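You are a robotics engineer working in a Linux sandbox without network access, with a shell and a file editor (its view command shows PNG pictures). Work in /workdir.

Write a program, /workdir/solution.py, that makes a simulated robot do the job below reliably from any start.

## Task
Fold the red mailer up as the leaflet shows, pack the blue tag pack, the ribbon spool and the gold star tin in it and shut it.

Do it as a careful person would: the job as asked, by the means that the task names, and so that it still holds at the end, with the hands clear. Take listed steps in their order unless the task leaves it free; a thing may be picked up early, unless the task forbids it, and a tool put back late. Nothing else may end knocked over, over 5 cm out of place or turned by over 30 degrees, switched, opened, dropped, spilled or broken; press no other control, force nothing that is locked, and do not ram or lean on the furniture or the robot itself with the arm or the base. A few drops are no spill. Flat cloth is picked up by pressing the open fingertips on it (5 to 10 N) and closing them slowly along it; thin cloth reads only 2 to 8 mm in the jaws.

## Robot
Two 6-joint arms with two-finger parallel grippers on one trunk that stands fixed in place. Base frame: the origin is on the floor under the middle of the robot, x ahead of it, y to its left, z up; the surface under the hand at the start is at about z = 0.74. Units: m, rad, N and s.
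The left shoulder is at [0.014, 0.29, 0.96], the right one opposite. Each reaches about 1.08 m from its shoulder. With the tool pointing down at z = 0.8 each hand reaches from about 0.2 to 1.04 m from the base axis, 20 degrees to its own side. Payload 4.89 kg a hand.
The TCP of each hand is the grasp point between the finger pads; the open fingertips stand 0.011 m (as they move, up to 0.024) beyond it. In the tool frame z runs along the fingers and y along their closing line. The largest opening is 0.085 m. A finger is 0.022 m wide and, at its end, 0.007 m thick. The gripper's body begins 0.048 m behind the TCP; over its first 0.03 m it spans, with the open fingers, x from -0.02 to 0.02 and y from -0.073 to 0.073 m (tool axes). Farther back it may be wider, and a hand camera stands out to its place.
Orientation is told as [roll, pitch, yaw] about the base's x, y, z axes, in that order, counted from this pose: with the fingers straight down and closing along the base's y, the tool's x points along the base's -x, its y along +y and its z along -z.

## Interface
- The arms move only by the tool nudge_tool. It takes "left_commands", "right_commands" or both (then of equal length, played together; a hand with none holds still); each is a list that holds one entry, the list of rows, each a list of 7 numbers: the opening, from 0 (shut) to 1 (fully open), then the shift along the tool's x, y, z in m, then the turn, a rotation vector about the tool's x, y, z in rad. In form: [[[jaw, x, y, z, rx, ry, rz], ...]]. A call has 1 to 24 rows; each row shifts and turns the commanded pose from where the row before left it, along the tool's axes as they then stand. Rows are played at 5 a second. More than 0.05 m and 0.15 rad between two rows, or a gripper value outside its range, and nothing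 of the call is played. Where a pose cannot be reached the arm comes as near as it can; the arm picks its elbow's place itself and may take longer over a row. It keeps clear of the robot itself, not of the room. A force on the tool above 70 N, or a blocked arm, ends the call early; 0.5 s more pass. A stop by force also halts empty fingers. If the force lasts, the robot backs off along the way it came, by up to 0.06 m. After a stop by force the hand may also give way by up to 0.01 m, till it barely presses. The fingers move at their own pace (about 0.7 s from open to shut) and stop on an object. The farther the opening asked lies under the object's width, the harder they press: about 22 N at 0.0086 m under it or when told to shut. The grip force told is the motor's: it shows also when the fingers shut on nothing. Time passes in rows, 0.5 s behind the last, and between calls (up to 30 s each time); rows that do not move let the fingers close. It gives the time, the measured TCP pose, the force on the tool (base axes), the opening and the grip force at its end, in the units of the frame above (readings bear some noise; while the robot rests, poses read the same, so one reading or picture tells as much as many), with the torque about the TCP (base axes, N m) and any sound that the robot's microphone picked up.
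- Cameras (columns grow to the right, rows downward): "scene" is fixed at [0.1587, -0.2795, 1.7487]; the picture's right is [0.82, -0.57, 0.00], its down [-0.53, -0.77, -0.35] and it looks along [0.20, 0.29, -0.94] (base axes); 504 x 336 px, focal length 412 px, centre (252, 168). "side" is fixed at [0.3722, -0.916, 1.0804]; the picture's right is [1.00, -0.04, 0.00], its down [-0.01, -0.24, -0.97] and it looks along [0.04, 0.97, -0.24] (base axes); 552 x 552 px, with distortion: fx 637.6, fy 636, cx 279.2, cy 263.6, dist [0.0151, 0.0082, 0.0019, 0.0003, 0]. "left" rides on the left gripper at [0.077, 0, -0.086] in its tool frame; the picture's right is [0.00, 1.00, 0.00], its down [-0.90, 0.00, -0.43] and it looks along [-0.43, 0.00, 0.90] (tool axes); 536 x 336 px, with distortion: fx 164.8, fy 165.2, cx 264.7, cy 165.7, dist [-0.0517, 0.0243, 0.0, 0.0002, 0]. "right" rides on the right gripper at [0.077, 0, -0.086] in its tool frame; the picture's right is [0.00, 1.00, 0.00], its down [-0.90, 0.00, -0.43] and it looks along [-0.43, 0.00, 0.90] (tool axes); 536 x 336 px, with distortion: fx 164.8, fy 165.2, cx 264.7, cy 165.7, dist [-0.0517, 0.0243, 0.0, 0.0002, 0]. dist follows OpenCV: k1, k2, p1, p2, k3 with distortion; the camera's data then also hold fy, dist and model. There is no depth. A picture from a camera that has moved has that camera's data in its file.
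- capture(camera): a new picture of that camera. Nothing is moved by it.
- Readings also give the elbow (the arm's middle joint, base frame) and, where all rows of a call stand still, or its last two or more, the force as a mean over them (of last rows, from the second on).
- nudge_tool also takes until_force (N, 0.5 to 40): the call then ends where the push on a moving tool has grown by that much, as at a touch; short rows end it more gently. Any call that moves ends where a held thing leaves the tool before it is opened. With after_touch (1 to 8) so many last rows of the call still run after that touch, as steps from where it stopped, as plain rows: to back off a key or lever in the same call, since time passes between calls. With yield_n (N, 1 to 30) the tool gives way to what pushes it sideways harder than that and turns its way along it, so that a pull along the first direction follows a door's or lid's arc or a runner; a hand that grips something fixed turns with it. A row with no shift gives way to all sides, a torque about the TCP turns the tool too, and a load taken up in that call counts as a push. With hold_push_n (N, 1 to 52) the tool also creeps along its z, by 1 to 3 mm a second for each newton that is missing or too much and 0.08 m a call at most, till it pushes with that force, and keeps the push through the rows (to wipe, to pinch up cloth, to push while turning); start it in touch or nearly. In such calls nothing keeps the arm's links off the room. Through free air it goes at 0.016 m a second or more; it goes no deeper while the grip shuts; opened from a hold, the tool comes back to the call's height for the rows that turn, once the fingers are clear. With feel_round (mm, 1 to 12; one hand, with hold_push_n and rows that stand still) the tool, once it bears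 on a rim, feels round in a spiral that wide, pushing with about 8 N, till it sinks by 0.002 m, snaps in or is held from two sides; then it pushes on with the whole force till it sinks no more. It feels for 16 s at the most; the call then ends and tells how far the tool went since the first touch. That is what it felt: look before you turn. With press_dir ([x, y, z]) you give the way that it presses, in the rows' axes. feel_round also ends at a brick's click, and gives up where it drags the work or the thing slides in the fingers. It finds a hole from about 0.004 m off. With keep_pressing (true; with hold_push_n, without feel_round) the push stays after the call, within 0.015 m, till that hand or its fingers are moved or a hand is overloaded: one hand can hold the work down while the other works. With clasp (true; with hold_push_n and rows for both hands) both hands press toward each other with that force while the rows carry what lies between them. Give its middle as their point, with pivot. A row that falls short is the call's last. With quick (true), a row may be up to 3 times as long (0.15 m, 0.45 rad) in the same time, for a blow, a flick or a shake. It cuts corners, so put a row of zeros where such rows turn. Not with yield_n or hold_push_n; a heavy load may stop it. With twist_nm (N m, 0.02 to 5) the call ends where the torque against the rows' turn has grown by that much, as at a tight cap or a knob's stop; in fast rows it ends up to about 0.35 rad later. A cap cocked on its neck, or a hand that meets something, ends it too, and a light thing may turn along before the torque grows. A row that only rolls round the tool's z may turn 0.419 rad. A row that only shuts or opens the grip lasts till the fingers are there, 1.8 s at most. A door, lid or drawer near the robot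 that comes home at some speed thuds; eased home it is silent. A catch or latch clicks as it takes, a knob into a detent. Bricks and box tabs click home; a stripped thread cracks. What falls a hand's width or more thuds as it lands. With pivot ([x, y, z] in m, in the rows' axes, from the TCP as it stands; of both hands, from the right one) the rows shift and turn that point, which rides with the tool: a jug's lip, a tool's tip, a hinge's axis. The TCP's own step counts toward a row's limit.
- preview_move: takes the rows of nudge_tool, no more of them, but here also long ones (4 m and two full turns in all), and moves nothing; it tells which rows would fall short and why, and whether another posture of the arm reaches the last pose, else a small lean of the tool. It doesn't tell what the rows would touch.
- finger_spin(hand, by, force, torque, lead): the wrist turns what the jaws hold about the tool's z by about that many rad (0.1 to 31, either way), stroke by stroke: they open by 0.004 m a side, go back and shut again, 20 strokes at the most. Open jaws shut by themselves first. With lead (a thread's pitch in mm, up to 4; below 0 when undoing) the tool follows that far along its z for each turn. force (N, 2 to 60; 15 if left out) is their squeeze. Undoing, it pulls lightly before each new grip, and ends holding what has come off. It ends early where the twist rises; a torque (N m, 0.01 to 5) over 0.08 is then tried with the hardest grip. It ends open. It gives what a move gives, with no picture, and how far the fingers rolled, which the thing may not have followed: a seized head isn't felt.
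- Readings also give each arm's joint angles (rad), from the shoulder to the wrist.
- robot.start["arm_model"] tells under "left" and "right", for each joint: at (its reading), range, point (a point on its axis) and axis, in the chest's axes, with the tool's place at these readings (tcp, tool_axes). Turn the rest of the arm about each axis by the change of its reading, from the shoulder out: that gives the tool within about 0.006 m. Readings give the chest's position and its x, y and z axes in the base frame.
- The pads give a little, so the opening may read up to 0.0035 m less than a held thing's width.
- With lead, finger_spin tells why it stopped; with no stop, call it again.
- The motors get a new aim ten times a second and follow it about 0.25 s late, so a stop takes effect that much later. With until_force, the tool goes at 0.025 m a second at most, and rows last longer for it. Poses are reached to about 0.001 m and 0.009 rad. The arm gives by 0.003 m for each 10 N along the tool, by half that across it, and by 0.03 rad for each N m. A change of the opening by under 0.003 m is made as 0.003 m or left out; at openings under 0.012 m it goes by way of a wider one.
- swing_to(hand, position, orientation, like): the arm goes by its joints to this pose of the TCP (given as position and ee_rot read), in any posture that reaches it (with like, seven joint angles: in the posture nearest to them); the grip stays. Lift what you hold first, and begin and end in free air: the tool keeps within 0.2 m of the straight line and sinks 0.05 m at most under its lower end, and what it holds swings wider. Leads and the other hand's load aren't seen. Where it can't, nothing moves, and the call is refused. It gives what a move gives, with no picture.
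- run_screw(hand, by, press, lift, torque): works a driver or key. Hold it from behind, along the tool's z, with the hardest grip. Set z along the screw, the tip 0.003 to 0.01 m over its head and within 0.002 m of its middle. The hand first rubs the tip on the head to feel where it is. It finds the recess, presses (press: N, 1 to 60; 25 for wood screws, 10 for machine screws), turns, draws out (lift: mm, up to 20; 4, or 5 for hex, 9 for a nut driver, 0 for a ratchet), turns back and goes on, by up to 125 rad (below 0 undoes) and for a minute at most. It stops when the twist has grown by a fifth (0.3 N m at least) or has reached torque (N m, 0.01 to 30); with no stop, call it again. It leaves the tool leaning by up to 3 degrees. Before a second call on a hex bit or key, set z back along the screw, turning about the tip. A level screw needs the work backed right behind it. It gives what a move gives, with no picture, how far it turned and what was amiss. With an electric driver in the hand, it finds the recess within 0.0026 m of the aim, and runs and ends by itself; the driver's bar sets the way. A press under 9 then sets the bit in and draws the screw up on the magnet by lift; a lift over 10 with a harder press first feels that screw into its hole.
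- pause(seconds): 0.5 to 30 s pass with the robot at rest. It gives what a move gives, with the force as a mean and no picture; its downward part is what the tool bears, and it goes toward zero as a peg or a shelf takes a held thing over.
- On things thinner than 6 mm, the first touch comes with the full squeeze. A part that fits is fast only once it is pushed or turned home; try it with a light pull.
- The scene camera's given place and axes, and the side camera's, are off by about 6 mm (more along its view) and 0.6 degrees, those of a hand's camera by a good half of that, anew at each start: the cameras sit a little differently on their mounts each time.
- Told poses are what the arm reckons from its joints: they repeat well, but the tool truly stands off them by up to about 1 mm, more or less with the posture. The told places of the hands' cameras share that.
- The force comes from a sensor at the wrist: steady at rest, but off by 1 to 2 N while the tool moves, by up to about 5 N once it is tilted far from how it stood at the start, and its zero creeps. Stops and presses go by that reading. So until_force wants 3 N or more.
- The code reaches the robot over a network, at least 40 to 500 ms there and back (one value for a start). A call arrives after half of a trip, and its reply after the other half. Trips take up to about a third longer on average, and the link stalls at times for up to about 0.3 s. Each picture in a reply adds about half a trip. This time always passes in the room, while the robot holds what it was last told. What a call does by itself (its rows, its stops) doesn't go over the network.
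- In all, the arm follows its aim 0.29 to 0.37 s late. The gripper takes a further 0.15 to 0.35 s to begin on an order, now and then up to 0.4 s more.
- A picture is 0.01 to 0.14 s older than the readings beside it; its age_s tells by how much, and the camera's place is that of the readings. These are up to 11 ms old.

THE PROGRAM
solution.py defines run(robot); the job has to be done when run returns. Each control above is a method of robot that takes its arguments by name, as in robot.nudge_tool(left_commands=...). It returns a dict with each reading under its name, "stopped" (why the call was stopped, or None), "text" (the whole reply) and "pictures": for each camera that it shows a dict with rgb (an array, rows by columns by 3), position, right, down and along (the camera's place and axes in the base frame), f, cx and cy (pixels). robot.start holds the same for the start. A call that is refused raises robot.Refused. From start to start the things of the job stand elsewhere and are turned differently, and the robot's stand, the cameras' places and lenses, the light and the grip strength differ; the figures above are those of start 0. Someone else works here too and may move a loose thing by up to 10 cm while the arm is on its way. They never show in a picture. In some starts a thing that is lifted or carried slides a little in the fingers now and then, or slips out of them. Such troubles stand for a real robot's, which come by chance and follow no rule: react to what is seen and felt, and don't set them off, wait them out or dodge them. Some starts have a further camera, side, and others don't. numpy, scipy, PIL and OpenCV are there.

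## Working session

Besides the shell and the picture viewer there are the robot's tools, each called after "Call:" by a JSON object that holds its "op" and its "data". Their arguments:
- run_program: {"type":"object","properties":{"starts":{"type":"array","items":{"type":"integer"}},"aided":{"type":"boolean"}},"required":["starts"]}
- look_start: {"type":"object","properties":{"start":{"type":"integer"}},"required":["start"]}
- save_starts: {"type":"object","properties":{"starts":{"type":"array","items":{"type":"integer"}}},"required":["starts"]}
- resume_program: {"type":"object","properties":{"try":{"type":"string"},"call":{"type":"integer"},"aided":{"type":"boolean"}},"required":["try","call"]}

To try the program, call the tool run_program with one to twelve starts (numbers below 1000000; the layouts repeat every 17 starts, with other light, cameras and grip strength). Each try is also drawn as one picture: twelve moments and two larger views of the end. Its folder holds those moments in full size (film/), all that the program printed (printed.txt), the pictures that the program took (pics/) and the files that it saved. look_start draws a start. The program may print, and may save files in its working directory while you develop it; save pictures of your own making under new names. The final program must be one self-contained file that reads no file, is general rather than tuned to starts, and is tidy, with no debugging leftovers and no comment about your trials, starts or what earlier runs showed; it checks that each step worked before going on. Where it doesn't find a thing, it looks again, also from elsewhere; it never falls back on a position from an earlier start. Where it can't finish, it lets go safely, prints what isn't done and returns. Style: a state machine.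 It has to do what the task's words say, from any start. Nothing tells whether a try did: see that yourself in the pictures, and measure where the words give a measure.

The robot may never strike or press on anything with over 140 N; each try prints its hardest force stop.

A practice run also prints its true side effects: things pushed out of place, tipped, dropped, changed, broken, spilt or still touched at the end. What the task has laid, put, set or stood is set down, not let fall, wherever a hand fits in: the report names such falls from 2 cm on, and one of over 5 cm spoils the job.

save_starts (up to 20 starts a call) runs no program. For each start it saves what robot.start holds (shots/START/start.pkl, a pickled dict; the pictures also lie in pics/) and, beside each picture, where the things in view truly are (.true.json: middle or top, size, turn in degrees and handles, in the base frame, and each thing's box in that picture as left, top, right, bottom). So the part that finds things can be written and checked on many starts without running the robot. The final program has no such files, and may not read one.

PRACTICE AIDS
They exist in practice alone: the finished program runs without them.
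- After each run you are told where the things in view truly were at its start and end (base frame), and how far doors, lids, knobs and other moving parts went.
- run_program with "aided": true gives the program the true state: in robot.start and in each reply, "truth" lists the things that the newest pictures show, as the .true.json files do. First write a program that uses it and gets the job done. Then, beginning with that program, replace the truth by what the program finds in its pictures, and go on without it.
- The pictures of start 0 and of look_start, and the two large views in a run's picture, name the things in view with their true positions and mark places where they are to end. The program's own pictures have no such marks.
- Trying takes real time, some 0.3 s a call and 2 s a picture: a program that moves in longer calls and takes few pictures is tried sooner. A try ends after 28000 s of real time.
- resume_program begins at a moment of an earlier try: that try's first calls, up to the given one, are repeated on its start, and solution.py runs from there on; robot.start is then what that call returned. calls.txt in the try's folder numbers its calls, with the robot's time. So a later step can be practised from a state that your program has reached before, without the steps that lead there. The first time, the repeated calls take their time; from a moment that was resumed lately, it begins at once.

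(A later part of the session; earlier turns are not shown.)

Call:
{"op": "run_program", "data": {"starts": [135,149,126,120,122,123], "aided": true}}

```text
start 135: the program ran to its end; ended at 112 s after 81 calls; force stops 0; side effects: none; picture: runs/046_start135/film.png
truly, at the start (base frame, m): red mailer middle [0.699, 0.136, 0.741], turned -129.0 degrees; blue tag pack middle [0.542, -0.188, 0.756], turned -148.0 degrees; red mailer inside top [0.702, 0.134, 0.743], turned -129.0 degrees; ribbon spool middle [0.446, -0.036, 0.756], turned -148.0 degrees; gold star tin middle [0.494, -0.112, 0.756], turned -148.0 degrees; red mailer front wall middle [0.623, 0.198, 0.741], turned to 0.0 degrees (shut 90.0, open 0.0); red mailer left front ear middle [0.698, 0.288, 0.741], turned to -0.0 degrees (shut 90.0, open 0.0); red mailer left outer wall middle [0.781, 0.237, 0.741], turned to 0.0 degrees (shut 90.0, open 0.0); red mailer right front ear middle [0.55, 0.106, 0.741], turned to -0.0 degrees (shut 90.0, open 0.0); red mailer left wall top middle [0.806, 0.268, 0.741], turned to 0.0 degrees (shut 90.0, open 0.0); red mailer right outer wall middle [0.617, 0.035, 0.741], turned to 0.0 degrees (shut 90.0, open 0.0); red mailer left inner wall middle [0.83, 0.299, 0.741], turned to 0.0 degrees (shut 90.0, open 0.0); red mailer back wall middle [0.775, 0.074, 0.741], turned to -0.0 degrees (shut 90.0, open 0.0); red mailer left back ear middle [0.848, 0.167, 0.741], turned to 0.0 degrees (shut 90.0, open 0.0); red mailer right wall top middle [0.592, 0.004, 0.741], turned to 0.0 degrees (shut 90.0, open 0.0); goods board middle [0.494, -0.112, 0.744], turned -148.0 degrees
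truly, at the end (base frame, m): red mailer middle [0.679, 0.112, 0.751], turned -131.0 degrees; blue tag pack middle [0.537, -0.192, 0.756], turned -141.0 degrees; red mailer inside top [0.682, 0.109, 0.752], turned -131.0 degrees; ribbon spool middle [0.434, -0.045, 0.756], turned -144.0 degrees; gold star tin middle [0.485, -0.118, 0.756], turned -143.0 degrees; red mailer left lid wing middle [0.861, 0.089, 0.855], turned to -0.0 degrees (shut 90.0, open 0.0); red mailer tuck flap middle [0.838, -0.041, 0.911], turned to -5.2 degrees (shut 90.0, open 0.0); red mailer left back ear middle [0.819, 0.144, 0.785], turned to 0.1 degrees (shut 90.0, open 0.0); red mailer lid middle [0.79, 0.006, 0.847], turned to -0.7 degrees (shut 90.0, open 0.0); red mailer right wall top middle [0.568, -0.017, 0.742], turned to 0.8 degrees (shut 90.0, open 0.0); red mailer right inner wall middle [0.543, -0.047, 0.742], turned to 0.8 degrees (shut 90.0, open 0.0); red mailer right outer wall middle [0.594, 0.013, 0.743], turned to 2.8 degrees (shut 90.0, open 0.0); red mailer right front ear middle [0.529, 0.086, 0.743], turned to 2.7 degrees (shut 90.0, open 0.0); red mailer back wall middle [0.743, 0.054, 0.777], turned to 46.5 degrees (shut 90.0, open 0.0); red mailer right back ear middle [0.667, -0.035, 0.767], turned to -2.1 degrees (shut 90.0, open 0.0); red mailer right lid wing middle [0.719, -0.076, 0.838], turned to 0.2 degrees (shut 90.0, open 0.0)
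truly, parts that move: red mailer front wall turns from 90 (shut) to 0 (open) degrees: 0 at the start, 0 to 0.1 on the way, 0.1 at the end; red mailer left front ear turns from 90 (shut) to 0 (open) degrees: -0 at the start, -0 to 1 on the way, 0.8 at the end; red mailer left outer wall turns from 90 (shut) to 0 (open) degrees: 0 at the start, -20.6 to 1 on the way, -17 at the end; red mailer right front ear turns from 90 (shut) to 0 (open) degrees: -0 at the start, -0 to 2.7 on the way, 2.7 at the end; red mailer left wall top turns from 90 (shut) to 0 (open) degrees: 0 at the start, 0 to 5.8 on the way, 5.7 at the end; red mailer right outer wall turns from 90 (shut) to 0 (open) degrees: 0 at the start, 0 to 3 on the way, 2.8 at the end; red mailer left inner wall turns from 90 (shut) to 0 (open) degrees: 0 at the start, -0.2 to 9.7 on the way, 9.4 at the end; red mailer back wall turns from 90 (shut) to 0 (open) degrees: -0 at the start, -0 to 116.2 on the way, 46.5 at the end
search
survey
raise lid
  setback: a pose is out of reach
raise lid
  setback: the mailer does not look as it should
  the left hand could not get clear: a pose is out of reach
raise lid
  setback: the mailer does not look as it should
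  the left hand could not get clear: a pose is out of reach
  the left hand could not get clear: a pose is out of reach
Not done: "raise lid" and the steps after it.

start 149: the program ran to its end; ended at 780 s after 337 calls; force stops 0; side effects: none; picture: runs/046_start149/film.png
truly, at the start (base frame, m): red mailer middle [0.453, 0.184, 0.741], turned -89.0 degrees; blue tag pack middle [0.457, -0.286, 0.756], turned 179.0 degrees; red mailer inside top [0.457, 0.184, 0.743], turned -89.0 degrees; ribbon spool middle [0.458, -0.106, 0.757], turned 179.0 degrees; gold star tin middle [0.458, -0.196, 0.756], turned 179.0 degrees; red mailer left lid wing middle [0.646, 0.296, 0.741], turned to 0.0 degrees (shut 90.0, open 0.0); red mailer lid middle [0.647, 0.186, 0.741], turned to 0.0 degrees (shut 90.0, open 0.0); red mailer tuck flap middle [0.74, 0.187, 0.741], turned to 0.0 degrees (shut 90.0, open 0.0); red mailer back wall middle [0.551, 0.185, 0.741], turned to -0.0 degrees (shut 90.0, open 0.0); red mailer left back ear middle [0.548, 0.303, 0.741], turned to 0.0 degrees (shut 90.0, open 0.0); red mailer right lid wing middle [0.649, 0.077, 0.741], turned to 0.0 degrees (shut 90.0, open 0.0); goods board middle [0.458, -0.196, 0.744], turned 179.0 degrees; mailer leaflet middle [0.962, 0.247, 0.873], turned -95.0 degrees; red mailer right back ear middle [0.551, 0.068, 0.741], turned to 0.0 degrees (shut 90.0, open 0.0); red mailer left outer wall middle [0.451, 0.314, 0.741], turned to 0.0 degrees (shut 90.0, open 0.0); red mailer left wall top middle [0.451, 0.354, 0.741], turned to 0.0 degrees (shut 90.0, open 0.0)
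truly, at the end (base frame, m): red mailer middle [0.648, 0.217, 0.741], turned -104.0 degrees; blue tag pack middle [0.665, 0.256, 0.751], turned 172.0 degrees; red mailer inside top [0.652, 0.216, 0.743], turned -104.0 degrees; ribbon spool middle [0.672, 0.192, 0.751], turned 178.0 degrees; gold star tin middle [0.619, 0.206, 0.751], turned 179.0 degrees; red mailer right wall top middle [0.626, 0.129, 0.814], turned to 92.9 degrees (shut 90.0, open 0.0); red mailer left wall top middle [0.669, 0.305, 0.814], turned to 92.9 degrees (shut 90.0, open 0.0); red mailer right front ear middle [0.593, 0.138, 0.777], turned to 89.6 degrees (shut 90.0, open 0.0); red mailer left front ear middle [0.636, 0.313, 0.777], turned to 89.6 degrees (shut 90.0, open 0.0); red mailer right outer wall middle [0.625, 0.126, 0.778], turned to 89.6 degrees (shut 90.0, open 0.0); red mailer right lid wing middle [0.63, 0.141, 0.785], turned to 97.7 degrees (shut 90.0, open 0.0); red mailer left outer wall middle [0.67, 0.308, 0.778], turned to 89.6 degrees (shut 90.0, open 0.0); red mailer left lid wing middle [0.668, 0.294, 0.785], turned to 95.0 degrees (shut 90.0, open 0.0); red mailer right inner wall middle [0.627, 0.133, 0.778], turned to 86.5 degrees (shut 90.0, open 0.0); red mailer left inner wall middle [0.668, 0.301, 0.778], turned to 86.5 degrees (shut 90.0, open 0.0); red mailer right back ear middle [0.658, 0.122, 0.776], turned to 89.6 degrees (shut 90.0, open 0.0)
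truly, parts that move: red mailer left lid wing turns from 90 (shut) to 0 (open) degrees: 0 at the start, 0 to 161.4 on the way, 95 at the end; red mailer lid turns from 90 (shut) to 0 (open) degrees: 0 at the start, -3.4 to 91.2 on the way, 91.2 at the end; red mailer tuck flap turns from 90 (shut) to 0 (open) degrees: 0 at the start, -6.9 to 107.5 on the way, 88.5 at the end; red mailer back wall turns from 90 (shut) to 0 (open) degrees: -0 at the start, -0 to 161.4 on the way, 91 at the end; red mailer left back ear turns from 90 (shut) to 0 (open) degrees: 0 at the start, -74.8 to 150.4 on the way, 89.6 at the end; red mailer right lid wing turns from 90 (shut) to 0 (open) degrees: 0 at the start, 0 to 166.2 on the way, 97.7 at the end; red mailer right back ear turns from 90 (shut) to 0 (open) degrees: 0 at the start, -74.8 to 150.8 on the way, 89.6 at the end; red mailer left outer wall turns from 90 (shut) to 0 (open) degrees: 0 at the start, 0 to 90.4 on the way, 89.6 at the end
search
survey
raise lid
slide
set wall back wall
raise front
set wall front wall
fold ears right
fold ears left
raise side left
roll side left
raise side right
roll side right
pack blue tag pack
pack ribbon spool
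pack gold star tin
fold wing left
fold wing right
bend flap
shut lid
inspect
The mailer is folded, packed and shut.

start 126: the program ran to its end; ended at 653 s after 354 calls; force stops 0; side effects: none; picture: runs/046_start126/film.png
truly, at the start (base frame, m): red mailer middle [0.394, 0.166, 0.741], turned -89.0 degrees; blue tag pack middle [0.52, -0.182, 0.756], turned -85.0 degrees; red mailer inside top [0.398, 0.167, 0.743], turned -89.0 degrees; ribbon spool middle [0.341, -0.2, 0.756], turned -85.0 degrees; gold star tin middle [0.43, -0.191, 0.756], turned -85.0 degrees; red mailer left lid wing middle [0.587, 0.278, 0.741], turned to 0.0 degrees (shut 90.0, open 0.0); red mailer lid middle [0.589, 0.169, 0.741], turned to -0.0 degrees (shut 90.0, open 0.0); red mailer tuck flap middle [0.681, 0.17, 0.741], turned to -0.0 degrees (shut 90.0, open 0.0); red mailer back wall middle [0.493, 0.168, 0.741], turned to -0.0 degrees (shut 90.0, open 0.0); red mailer left back ear middle [0.49, 0.285, 0.741], turned to 0.0 degrees (shut 90.0, open 0.0); red mailer right lid wing middle [0.59, 0.06, 0.741], turned to 0.0 degrees (shut 90.0, open 0.0); red mailer right back ear middle [0.493, 0.05, 0.741], turned to 0.0 degrees (shut 90.0, open 0.0); mailer leaflet middle [0.909, 0.188, 0.873], turned -91.0 degrees; goods board middle [0.43, -0.191, 0.744], turned -85.0 degrees; red mailer left outer wall middle [0.393, 0.296, 0.741], turned to 0.0 degrees (shut 90.0, open 0.0); red mailer left wall top middle [0.392, 0.336, 0.741], turned to 0.0 degrees (shut 90.0, open 0.0)
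truly, at the end (base frame, m): red mailer middle [0.58, 0.167, 0.741], turned -93.0 degrees; blue tag pack middle [0.583, 0.209, 0.751], turned -1.0 degrees; red mailer inside top [0.584, 0.167, 0.743], turned -93.0 degrees; ribbon spool middle [0.609, 0.147, 0.751], turned -84.0 degrees; gold star tin middle [0.555, 0.15, 0.751], turned -84.0 degrees; red mailer right wall top middle [0.575, 0.077, 0.814], turned to 92.4 degrees (shut 90.0, open 0.0); red mailer left wall top middle [0.585, 0.257, 0.814], turned to 93.0 degrees (shut 90.0, open 0.0); red mailer right front ear middle [0.541, 0.079, 0.777], turned to 89.5 degrees (shut 90.0, open 0.0); red mailer left front ear middle [0.551, 0.259, 0.777], turned to 89.6 degrees (shut 90.0, open 0.0); red mailer right outer wall middle [0.575, 0.074, 0.778], turned to 89.6 degrees (shut 90.0, open 0.0); red mailer left outer wall middle [0.586, 0.261, 0.778], turned to 89.6 degrees (shut 90.0, open 0.0); red mailer right lid wing middle [0.577, 0.088, 0.785], turned to 95.5 degrees (shut 90.0, open 0.0); red mailer left lid wing middle [0.586, 0.247, 0.785], turned to 95.2 degrees (shut 90.0, open 0.0); red mailer right inner wall middle [0.575, 0.081, 0.778], turned to 87.0 degrees (shut 90.0, open 0.0); red mailer left inner wall middle [0.585, 0.254, 0.778], turned to 86.4 degrees (shut 90.0, open 0.0); red mailer right back ear middle [0.608, 0.075, 0.776], turned to 89.6 degrees (shut 90.0, open 0.0)
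truly, parts that move: red mailer left lid wing turns from 90 (shut) to 0 (open) degrees: 0 at the start, 0 to 163.5 on the way, 95.2 at the end; red mailer lid turns from 90 (shut) to 0 (open) degrees: -0 at the start, -3.7 to 91.2 on the way, 91.2 at the end; red mailer tuck flap turns from 90 (shut) to 0 (open) degrees: -0 at the start, -6.6 to 105.2 on the way, 88.5 at the end; red mailer back wall turns from 90 (shut) to 0 (open) degrees: -0 at the start, -0 to 161.2 on the way, 91 at the end; red mailer left back ear turns from 90 (shut) to 0 (open) degrees: 0 at the start, -74 to 153.4 on the way, 89.6 at the end; red mailer right lid wing turns from 90 (shut) to 0 (open) degrees: 0 at the start, 0 to 164.3 on the way, 95.5 at the end; red mailer right back ear turns from 90 (shut) to 0 (open) degrees: 0 at the start, -74 to 150.6 on the way, 89.6 at the end; red mailer left outer wall turns from 90 (shut) to 0 (open) degrees: 0 at the start, 0 to 90.4 on the way, 89.6 at the end
search
survey
raise lid
slide
set wall back wall
raise front
  setback: the front wall did not stay up
raise front
set wall front wall
fold ears right
fold ears left
raise side left
roll side left
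raise side right
roll side right
pack blue tag pack
pack ribbon spool
pack gold star tin
fold wing left
fold wing right
bend flap
shut lid
inspect
The mailer is folded, packed and shut.

start 120: the program ran to its end; ended at 465 s after 249 calls; force stops 0; side effects: none; picture: runs/046_start120/film.png
truly, at the start (base frame, m): red mailer middle [0.365, 0.1, 0.741], turned -62.0 degrees; blue tag pack middle [0.505, -0.225, 0.756], turned -96.0 degrees; red mailer inside top [0.369, 0.101, 0.743], turned -62.0 degrees; ribbon spool middle [0.326, -0.207, 0.756], turned -96.0 degrees; gold star tin middle [0.415, -0.216, 0.756], turned -96.0 degrees; goods board middle [0.415, -0.216, 0.744], turned -96.0 degrees; red mailer right lid wing middle [0.588, 0.095, 0.741], turned to 0.0 degrees (shut 90.0, open 0.0); red mailer right back ear middle [0.506, 0.042, 0.741], turned to 0.0 degrees (shut 90.0, open 0.0); red mailer lid middle [0.536, 0.192, 0.741], turned to -0.0 degrees (shut 90.0, open 0.0); red mailer back wall middle [0.452, 0.146, 0.741], turned to -0.0 degrees (shut 90.0, open 0.0); red mailer right inner wall middle [0.464, -0.085, 0.741], turned to 0.0 degrees (shut 90.0, open 0.0); red mailer tuck flap middle [0.618, 0.236, 0.741], turned to -0.0 degrees (shut 90.0, open 0.0); red mailer right outer wall middle [0.427, -0.015, 0.741], turned to 0.0 degrees (shut 90.0, open 0.0); red mailer right wall top middle [0.446, -0.05, 0.741], turned to 0.0 degrees (shut 90.0, open 0.0); red mailer left lid wing middle [0.485, 0.288, 0.741], turned to 0.0 degrees (shut 90.0, open 0.0); red mailer left back ear middle [0.395, 0.249, 0.741], turned to 0.0 degrees (shut 90.0, open 0.0)
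truly, at the end (base frame, m): red mailer middle [0.611, 0.135, 0.741], turned -89.0 degrees; blue tag pack middle [0.505, -0.225, 0.756], turned -96.0 degrees; red mailer inside top [0.615, 0.135, 0.743], turned -89.0 degrees; ribbon spool middle [0.326, -0.207, 0.756], turned -96.0 degrees; gold star tin middle [0.415, -0.216, 0.756], turned -96.0 degrees; red mailer left lid wing middle [0.673, 0.246, 0.875], turned to 0.0 degrees (shut 90.0, open 0.0); red mailer right lid wing middle [0.675, 0.027, 0.875], turned to 0.1 degrees (shut 90.0, open 0.0); red mailer left wall top middle [0.61, 0.226, 0.814], turned to 93.0 degrees (shut 90.0, open 0.0); red mailer right wall top middle [0.612, 0.045, 0.814], turned to 93.2 degrees (shut 90.0, open 0.0); red mailer left front ear middle [0.576, 0.225, 0.777], turned to 89.5 degrees (shut 90.0, open 0.0); red mailer right front ear middle [0.578, 0.045, 0.777], turned to 89.5 degrees (shut 90.0, open 0.0); red mailer left outer wall middle [0.61, 0.229, 0.778], turned to 89.6 degrees (shut 90.0, open 0.0); red mailer tuck flap middle [0.665, 0.136, 0.966], turned to 17.3 degrees (shut 90.0, open 0.0); red mailer right outer wall middle [0.612, 0.042, 0.778], turned to 89.6 degrees (shut 90.0, open 0.0); red mailer left inner wall middle [0.61, 0.222, 0.778], turned to 86.5 degrees (shut 90.0, open 0.0); red mailer right inner wall middle [0.612, 0.049, 0.778], turned to 86.2 degrees (shut 90.0, open 0.0)
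truly, parts that move: red mailer right lid wing turns from 90 (shut) to 0 (open) degrees: 0 at the start, 0 to 0.1 on the way, 0.1 at the end; red mailer right back ear turns from 90 (shut) to 0 (open) degrees: 0 at the start, -74.8 to 150 on the way, 89.5 at the end; red mailer lid turns from 90 (shut) to 0 (open) degrees: -0 at the start, -0 to 8.6 on the way, 0.7 at the end; red mailer back wall turns from 90 (shut) to 0 (open) degrees: -0 at the start, -0 to 161.4 on the way, 89.1 at the end; red mailer right inner wall turns from 90 (shut) to 0 (open) degrees: 0 at the start, -0.1 to 128.8 on the way, 86.2 at the end; red mailer tuck flap turns from 90 (shut) to 0 (open) degrees: -0 at the start, -6.6 to 79.9 on the way, 17.3 at the end; red mailer right outer wall turns from 90 (shut) to 0 (open) degrees: 0 at the start, -0.5 to 90.4 on the way, 89.6 at the end; red mailer right wall top turns from 90 (shut) to 0 (open) degrees: 0 at the start, -3.7 to 94.2 on the way, 93.2 at the end
search
survey
raise lid
slide
set wall back wall
raise front
set wall front wall
fold ears right
fold ears left
raise side left
roll side left
raise side right
roll side right
pack blue tag pack
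  setback: a finger came down on the blue tag pack
pack blue tag pack
  setback: a finger came down on the blue tag pack
pack blue tag pack
  setback: a finger came down on the blue tag pack
Not done: "pack blue tag pack" and the steps after it.

start 122: the program ran to its end; ended at 632 s after 340 calls; force stops 0; side effects: none; picture: runs/046_start122/film.png
truly, at the start (base frame, m): red mailer middle [0.382, 0.091, 0.741], turned -62.0 degrees; blue tag pack middle [0.529, -0.259, 0.756], turned -92.0 degrees; red mailer inside top [0.385, 0.093, 0.743], turned -62.0 degrees; ribbon spool middle [0.349, -0.253, 0.756], turned -92.0 degrees; gold star tin middle [0.439, -0.256, 0.756], turned -92.0 degrees; red mailer lid middle [0.553, 0.184, 0.741], turned to -0.0 degrees (shut 90.0, open 0.0); red mailer back wall middle [0.468, 0.138, 0.741], turned to -0.0 degrees (shut 90.0, open 0.0); red mailer right lid wing middle [0.605, 0.087, 0.741], turned to 0.0 degrees (shut 90.0, open 0.0); red mailer right back ear middle [0.523, 0.034, 0.741], turned to 0.0 degrees (shut 90.0, open 0.0); red mailer tuck flap middle [0.635, 0.227, 0.741], turned to -0.0 degrees (shut 90.0, open 0.0); red mailer left lid wing middle [0.502, 0.28, 0.741], turned to 0.0 degrees (shut 90.0, open 0.0); red mailer left back ear middle [0.411, 0.241, 0.741], turned to 0.0 degrees (shut 90.0, open 0.0); red mailer right outer wall middle [0.444, -0.023, 0.741], turned to 0.0 degrees (shut 90.0, open 0.0); goods board middle [0.439, -0.256, 0.744], turned -92.0 degrees; red mailer right wall top middle [0.462, -0.058, 0.741], turned to 0.0 degrees (shut 90.0, open 0.0); red mailer left outer wall middle [0.32, 0.206, 0.741], turned to 0.0 degrees (shut 90.0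, open 0.0)
truly, at the end (base frame, m): red mailer middle [0.6, 0.082, 0.741], turned -94.0 degrees; blue tag pack middle [0.608, 0.123, 0.751], turned 0.0 degrees; red mailer inside top [0.604, 0.082, 0.743], turned -94.0 degrees; ribbon spool middle [0.629, 0.061, 0.751], turned -62.0 degrees; gold star tin middle [0.576, 0.065, 0.751], turned -92.0 degrees; red mailer right wall top middle [0.594, -0.008, 0.814], turned to 92.7 degrees (shut 90.0, open 0.0); red mailer left wall top middle [0.607, 0.172, 0.814], turned to 93.0 degrees (shut 90.0, open 0.0); red mailer left front ear middle [0.572, 0.174, 0.777], turned to 89.6 degrees (shut 90.0, open 0.0); red mailer right front ear middle [0.56, -0.006, 0.777], turned to 89.6 degrees (shut 90.0, open 0.0); red mailer left outer wall middle [0.607, 0.175, 0.778], turned to 89.6 degrees (shut 90.0, open 0.0); red mailer right outer wall middle [0.594, -0.011, 0.778], turned to 89.6 degrees (shut 90.0, open 0.0); red mailer left lid wing middle [0.607, 0.161, 0.785], turned to 94.6 degrees (shut 90.0, open 0.0); red mailer right lid wing middle [0.596, 0.004, 0.785], turned to 98.2 degrees (shut 90.0, open 0.0); red mailer right inner wall middle [0.594, -0.004, 0.778], turned to 86.7 degrees (shut 90.0, open 0.0); red mailer left inner wall middle [0.606, 0.168, 0.778], turned to 86.4 degrees (shut 90.0, open 0.0); red mailer right back ear middle [0.627, -0.01, 0.776], turned to 89.6 degrees (shut 90.0, open 0.0)
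truly, parts that move: red mailer lid turns from 90 (shut) to 0 (open) degrees: -0 at the start, -3.6 to 91.2 on the way, 91.2 at the end; red mailer back wall turns from 90 (shut) to 0 (open) degrees: -0 at the start, -0 to 161.5 on the way, 91 at the end; red mailer right lid wing turns from 90 (shut) to 0 (open) degrees: 0 at the start, 0 to 167.1 on the way, 98.2 at the end; red mailer right back ear turns from 90 (shut) to 0 (open) degrees: 0 at the start, -74.8 to 153.1 on the way, 89.6 at the end; red mailer tuck flap turns from 90 (shut) to 0 (open) degrees: -0 at the start, -6.6 to 106.9 on the way, 88.5 at the end; red mailer left lid wing turns from 90 (shut) to 0 (open) degrees: 0 at the start, 0 to 162.5 on the way, 94.6 at the end; red mailer left back ear turns from 90 (shut) to 0 (open) degrees: 0 at the start, -74.8 to 152.6 on the way, 89.6 at the end; red mailer right outer wall turns from 90 (shut) to 0 (open) degrees: 0 at the start, -0.5 to 90.4 on the way, 89.6 at the end
search
survey
raise lid
slide
set wall back wall
raise front
set wall front wall
fold ears right
fold ears left
raise side left
roll side left
raise side right
roll side right
pack blue tag pack
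pack ribbon spool
pack gold star tin
fold wing left
fold wing right
bend flap
shut lid
inspect
The mailer is folded, packed and shut.

start 123: the program ran to its end; ended at 566 s after 297 calls; force stops 0; side effects: none; picture: runs/046_start123/film.png
truly, at the start (base frame, m): red mailer middle [0.321, 0.151, 0.741], turned -104.0 degrees; blue tag pack middle [0.463, -0.163, 0.756], turned -75.0 degrees; red mailer inside top [0.325, 0.15, 0.743], turned -104.0 degrees; ribbon spool middle [0.289, -0.21, 0.756], turned -75.0 degrees; gold star tin middle [0.376, -0.187, 0.756], turned -75.0 degrees; red mailer left lid wing middle [0.536, 0.209, 0.741], turned to 0.0 degrees (shut 90.0, open 0.0); red mailer lid middle [0.509, 0.103, 0.741], turned to -0.0 degrees (shut 90.0, open 0.0); red mailer tuck flap middle [0.599, 0.08, 0.741], turned to -0.0 degrees (shut 90.0, open 0.0); red mailer left back ear middle [0.444, 0.241, 0.741], turned to 0.0 degrees (shut 90.0, open 0.0); red mailer back wall middle [0.416, 0.127, 0.741], turned to -0.0 degrees (shut 90.0, open 0.0); red mailer right lid wing middle [0.482, -0.003, 0.741], turned to 0.0 degrees (shut 90.0, open 0.0); red mailer right back ear middle [0.385, 0.013, 0.741], turned to 0.0 degrees (shut 90.0, open 0.0); red mailer left outer wall middle [0.353, 0.277, 0.741], turned to 0.0 degrees (shut 90.0, open 0.0); mailer leaflet middle [0.833, 0.243, 0.873], turned -79.0 degrees; goods board middle [0.376, -0.187, 0.744], turned -75.0 degrees; red mailer left wall top middle [0.363, 0.316, 0.741], turned to 0.0 degrees (shut 90.0, open 0.0)
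truly, at the end (base frame, m): red mailer middle [0.56, 0.197, 0.741], turned -84.0 degrees; blue tag pack middle [0.557, 0.245, 0.751], turned 8.0 degrees; red mailer inside top [0.564, 0.198, 0.743], turned -84.0 degrees; ribbon spool middle [0.591, 0.182, 0.751], turned -45.0 degrees; gold star tin middle [0.376, -0.187, 0.756], turned -75.0 degrees; red mailer right lid wing middle [0.633, 0.095, 0.875], turned to 0.1 degrees (shut 90.0, open 0.0); red mailer left lid wing middle [0.611, 0.312, 0.875], turned to 0.0 degrees (shut 90.0, open 0.0); red mailer right wall top middle [0.569, 0.108, 0.814], turned to 93.2 degrees (shut 90.0, open 0.0); red mailer left wall top middle [0.55, 0.287, 0.814], turned to 93.7 degrees (shut 90.0, open 0.0); red mailer right front ear middle [0.535, 0.104, 0.777], turned to 89.5 degrees (shut 90.0, open 0.0); red mailer left front ear middle [0.516, 0.283, 0.777], turned to 89.5 degrees (shut 90.0, open 0.0); red mailer right outer wall middle [0.569, 0.104, 0.778], turned to 89.6 degrees (shut 90.0, open 0.0); red mailer left outer wall middle [0.55, 0.29, 0.778], turned to 89.6 degrees (shut 90.0, open 0.0); red mailer tuck flap middle [0.612, 0.203, 0.966], turned to 17.9 degrees (shut 90.0, open 0.0); red mailer right inner wall middle [0.568, 0.111, 0.778], turned to 86.3 degrees (shut 90.0, open 0.0); red mailer left inner wall middle [0.551, 0.283, 0.778], turned to 85.7 degrees (shut 90.0, open 0.0)
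truly, parts that move: red mailer left lid wing turns from 90 (shut) to 0 (open) degrees: 0 at the start, 0 to 0 on the way, 0 at the end; red mailer lid turns from 90 (shut) to 0 (open) degrees: -0 at the start, -0 to 8.4 on the way, 0.7 at the end; red mailer tuck flap turns from 90 (shut) to 0 (open) degrees: -0 at the start, -6.3 to 79.4 on the way, 17.9 at the end; red mailer left back ear turns from 90 (shut) to 0 (open) degrees: 0 at the start, -74.8 to 150.6 on the way, 89.5 at the end; red mailer back wall turns from 90 (shut) to 0 (open) degrees: -0 at the start, -0 to 161.4 on the way, 89.3 at the end; red mailer right lid wing turns from 90 (shut) to 0 (open) degrees: 0 at the start, 0 to 0.1 on the way, 0.1 at the end; red mailer right back ear turns from 90 (shut) to 0 (open) degrees: 0 at the start, -74.8 to 150.8 on the way, 89.5 at the end; red mailer left outer wall turns from 90 (shut) to 0 (open) degrees: 0 at the start, 0 to 90.4 on the way, 89.6 at the end
search
survey
raise lid
slide
set wall back wall
raise front
set wall front wall
fold ears right
fold ears left
raise side left
roll side left
raise side right
roll side right
pack blue tag pack
pack ribbon spool
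pack gold star tin
  setback: a finger came down on the gold star tin
pack gold star tin
  setback: a finger came down on the gold star tin
pack gold star tin
  setback: a finger came down on the gold star tin
Not done: "pack gold star tin" and the steps after it.
```

```bash
cd /workdir && N=0 python3 dev/sum.py 046 | grep -v "^    "; grep -h -B2 -m1 "came down" runs/046_start120/log.txt runs/046_start123/log.txt | cut -c1-140; echo; awk '/=== .*raise_front/{p=1;n++} n==2{p=0} p' runs/046_start126/log.txt | cut -c1-150 | tail -14; echo; sed -n '/#2[5-9] /,/setback/p' runs/046_start135/log.txt | head -12 | cut -c1-330; echo; grep -h -E "find (blue|white|gold).*\['(right|left)'\]" -A1 runs/046*/log.txt | grep -v '^--' | paste - - | awk '{$1="";print}' | cut -c1-110
```

```text
046_start120 t=465 Fmax=(47, 'roll_side:1266') agree>=0.72 poserr<=3.0
046_start122 t=632 Fmax=(46, 'roll_side:1266') agree>=0.72 poserr<=3.0
046_start123 t=566 Fmax=(46, 'roll_side:1265') agree>=0.73 poserr<=2.5
046_start126 t=653 Fmax=(46, 'roll_side:1266') agree>=0.75 poserr<=3.0
046_start135 t=112 Fmax=(32, 'pin:846') agree>=0.68 poserr<=1.0
046_start149 t=777 Fmax=(47, 'roll_side:1265') agree>=0.76 poserr<=2.0
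#213 pick:1378 t418 r(-0.3,0.4,25.8) w63.2 
#214 pick:1379 t420 r(0.7,-0.2,8.4) w63.2 TOUCH 
  setback: a finger came down on the blue tag pack
--
#261 pick:1378 t522 r(0.2,0.0,26.0) w68.4 
#262 pick:1379 t524 r(0.4,0.6,7.8) F(0,0,3) w68.4 TOUCH 
  setback: a finger came down on the gold star tin

#63 crease:924 t123 r(34.4,-128.5,31.7) w26.8 
#64 touch_table:912 t126 r(35.9,-128.2,3.2) w26.8 TOUCH 
#65 crease:932 t128 r(34.3,-118.3,2.7) F(2,-8,5) w25.6 >> x=574
#66 crease:935 t132 r(34.4,-86.4,59.6) F(7,-14,12) w26.4 >> F=51 x=577
#67 crease:938 t133 r(34.5,-121.2,44.8) w24.4 >> F=22
#68 push_up:949 t137 r(34.4,-22.6,64.7) w42.4 >> F=18
#69 raise_front:1195 t140 r(149.8,-91.0,150.2) w42.4 
#70 park:840 t143 r(170.3,-49.5,200.4) 
   saw x=576(-0.9) y=162(-1.6) yaw=-94(-0.2) B=88(+0.5) tk=20(+2.2) F=18(-0.0) Lbe=-39(-1.8) Rbe=-38(-1.0) agree 0.85
  setback: the front wall did not stay up
#74 unpin:859 t145 l(0.6,5.6,25.6) 
#75 unpin:861 t147 l(-149.8,-35.4,139.5) 
#76 park:840 t149 l(-170.2,-49.7,200.0) 
raise front

#25 crease:938 t37 r(50.8,308.5,45.3) w25.2 >> tk=24
#26 push_up:949 t40 r(46.5,243.4,48.6) F(1,3,1) w42.8 >> tk=78
#27 take_edge:955 t43 r(50.2,261.2,44.3) w3.6 
#28 unpin:859 t44 l(-20.4,185.0,22.6) >> x=697 y=136
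#29 pin:845 t46 l(-19.2,20.8,10.5) 
#30 pin:846 t48 l(-19.0,20.9,6.5) F(2,-5,20) >> tk=79
#31 raise_lid:1103 t51 r(49.2,150.7,211.1) F(-0,-0,-3) w3.2 >> B=54 lid=9 tk=37
#32 raise_lid:1107 t52 r(48.8,225.0,148.2) F(-4,-1,-0) w3.2 >> B=29 lid=4 tk=57
#33 unpin:859 t54 l(-19.4,21.2,30.6) >> y=134
#34 pin:845 t56 l(-159.7,-0.7,9.8) 
#35 pin:846 t57 l(-159.7,-0.5,2.4) F(5,-7,31) 
#36 raise_lid:1111 t60 r(49.8,-59.5,207.1) F(3,-0,4) w3.2 !right hand out of reach, approached as far as the arm can: row 13 (row 13: the arm would meet the other arm; short by 0.014 m and 0.017 rad) >> B=116 lid=7 tk=0

 blue score 0.69 err [-7. -2.] ['right'] fit blue 0.47 err [ 0.4 -0.2 0. ] -1.0
 white score 0.44 err [-1. 0.] ['right'] fit white 0.82 err [ 0.3 -0.2 0. ]
 gold score 0.31 err [-2. 1.] ['right'] fit gold 0.58 err [ 0.8 -1. 0. ]
 blue score 0.71 err [-6. -2.] ['right'] fit blue 0.48 err [-1.1 0.7 0. ] 0.0
 white score 0.45 err [-3. -0.] ['right'] fit white 0.80 err [-1. 0.8 0. ]
 blue score 0.75 err [-8. 1.] ['right'] fit blue 0.45 err [-1.6 -0.6 0. ] 0.0
 white score 0.43 err [-2. -1.] ['right'] fit white 0.78 err [ 0.3 -0.1 0. ]
 gold score 0.33 err [-1. 2.] ['right'] fit gold 0.53 err [-0.6 0.2 0. ]
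 blue score 0.67 err [-9. 0.] ['right'] fit blue 0.47 err [-1. 0.9 0. ] 0.0
 white score 0.46 err [-3. 2.] ['right'] fit white 0.79 err [-0.7 1.4 0. ]
 gold score 0.27 err [-2. 1.] ['right'] fit gold 0.49 err [-0.3 0.3 0. ]
```

```bash
cd /workdir && sed -n '/#36 /,/#58 /p' runs/046_start135/log.txt | cut -c1-210
```

```text
#36 raise_lid:1111 t60 r(49.8,-59.5,207.1) F(3,-0,4) w3.2 !right hand out of reach, approached as far as the arm can: row 13 (row 13: the arm would meet the other arm; short by 0.014 m and 0.017 rad) >> B=116 l
  setback: a pose is out of reach
#37 park:840 t64 r(157.8,-50.1,197.9) LEFT >> B=55 Rfe=3 Ro=3 Lo=-21 Lt=6 Li=10 x=677 y=113 yaw=-131 pack(357,80,16) spool(307,-92,16) tin(332,-7,16)
#38 park:840 t65 r(170.4,-50.3,199.9) 
#39 unpin:859 t66 l(-159.5,-0.5,19.6) 
#40 park:840 t69 l(-170.7,-49.9,200.6) >> Rbe=-4
raise lid
=== ('raise_lid',) after call 40
   saw x=678(-0.5) y=112(-0.5) yaw=-131(+0.4) B=57(+1.8) tk=-21(-21.2) agree 0.78
#44 preview left hand would fall short: row 5, 6, 7, 8, 9, 10, 11, 12 (row 5: joint 3 at its end (1 is at the shoulder); short by 0.071 m and 0.262 rad; no clear 
#45 preview right hand would fall short: row 9, 10, 11, 12 (row 9: joint 3 at its end (1 is at the shoulder); short by 0.033 m and 0.122 rad; no clear posture rea
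#46 preview left hand would fall short: row 4, 5, 6, 7, 8, 9, 10, 11, 12 (row 4: joint 3 at its end (1 is at the shoulder); short by 0.007 m and 0.017 rad; no cle
#47 preview every row is in reach
#48 raise_lid:1094 t74 l(-18.7,185.0,119.6) r(57.5,269.7,150.9) w26.0 >> B=49 lid=-0 tk=-5 Rbe=-2 Lo=-19 x=683 y=109
  setback: the mailer does not look as it should
#55 withdraw:970 t78 r(57.9,270.2,150.5) w42.0 >> x=680 y=111
#56 withdraw:971 t79 r(63.2,274.2,195.0) w42.0 
#57 withdraw:974 t85 r(189.2,-40.6,196.3) w42.0 
#58 park:840 t87 r(170.8,-49.7,199.9) 
```

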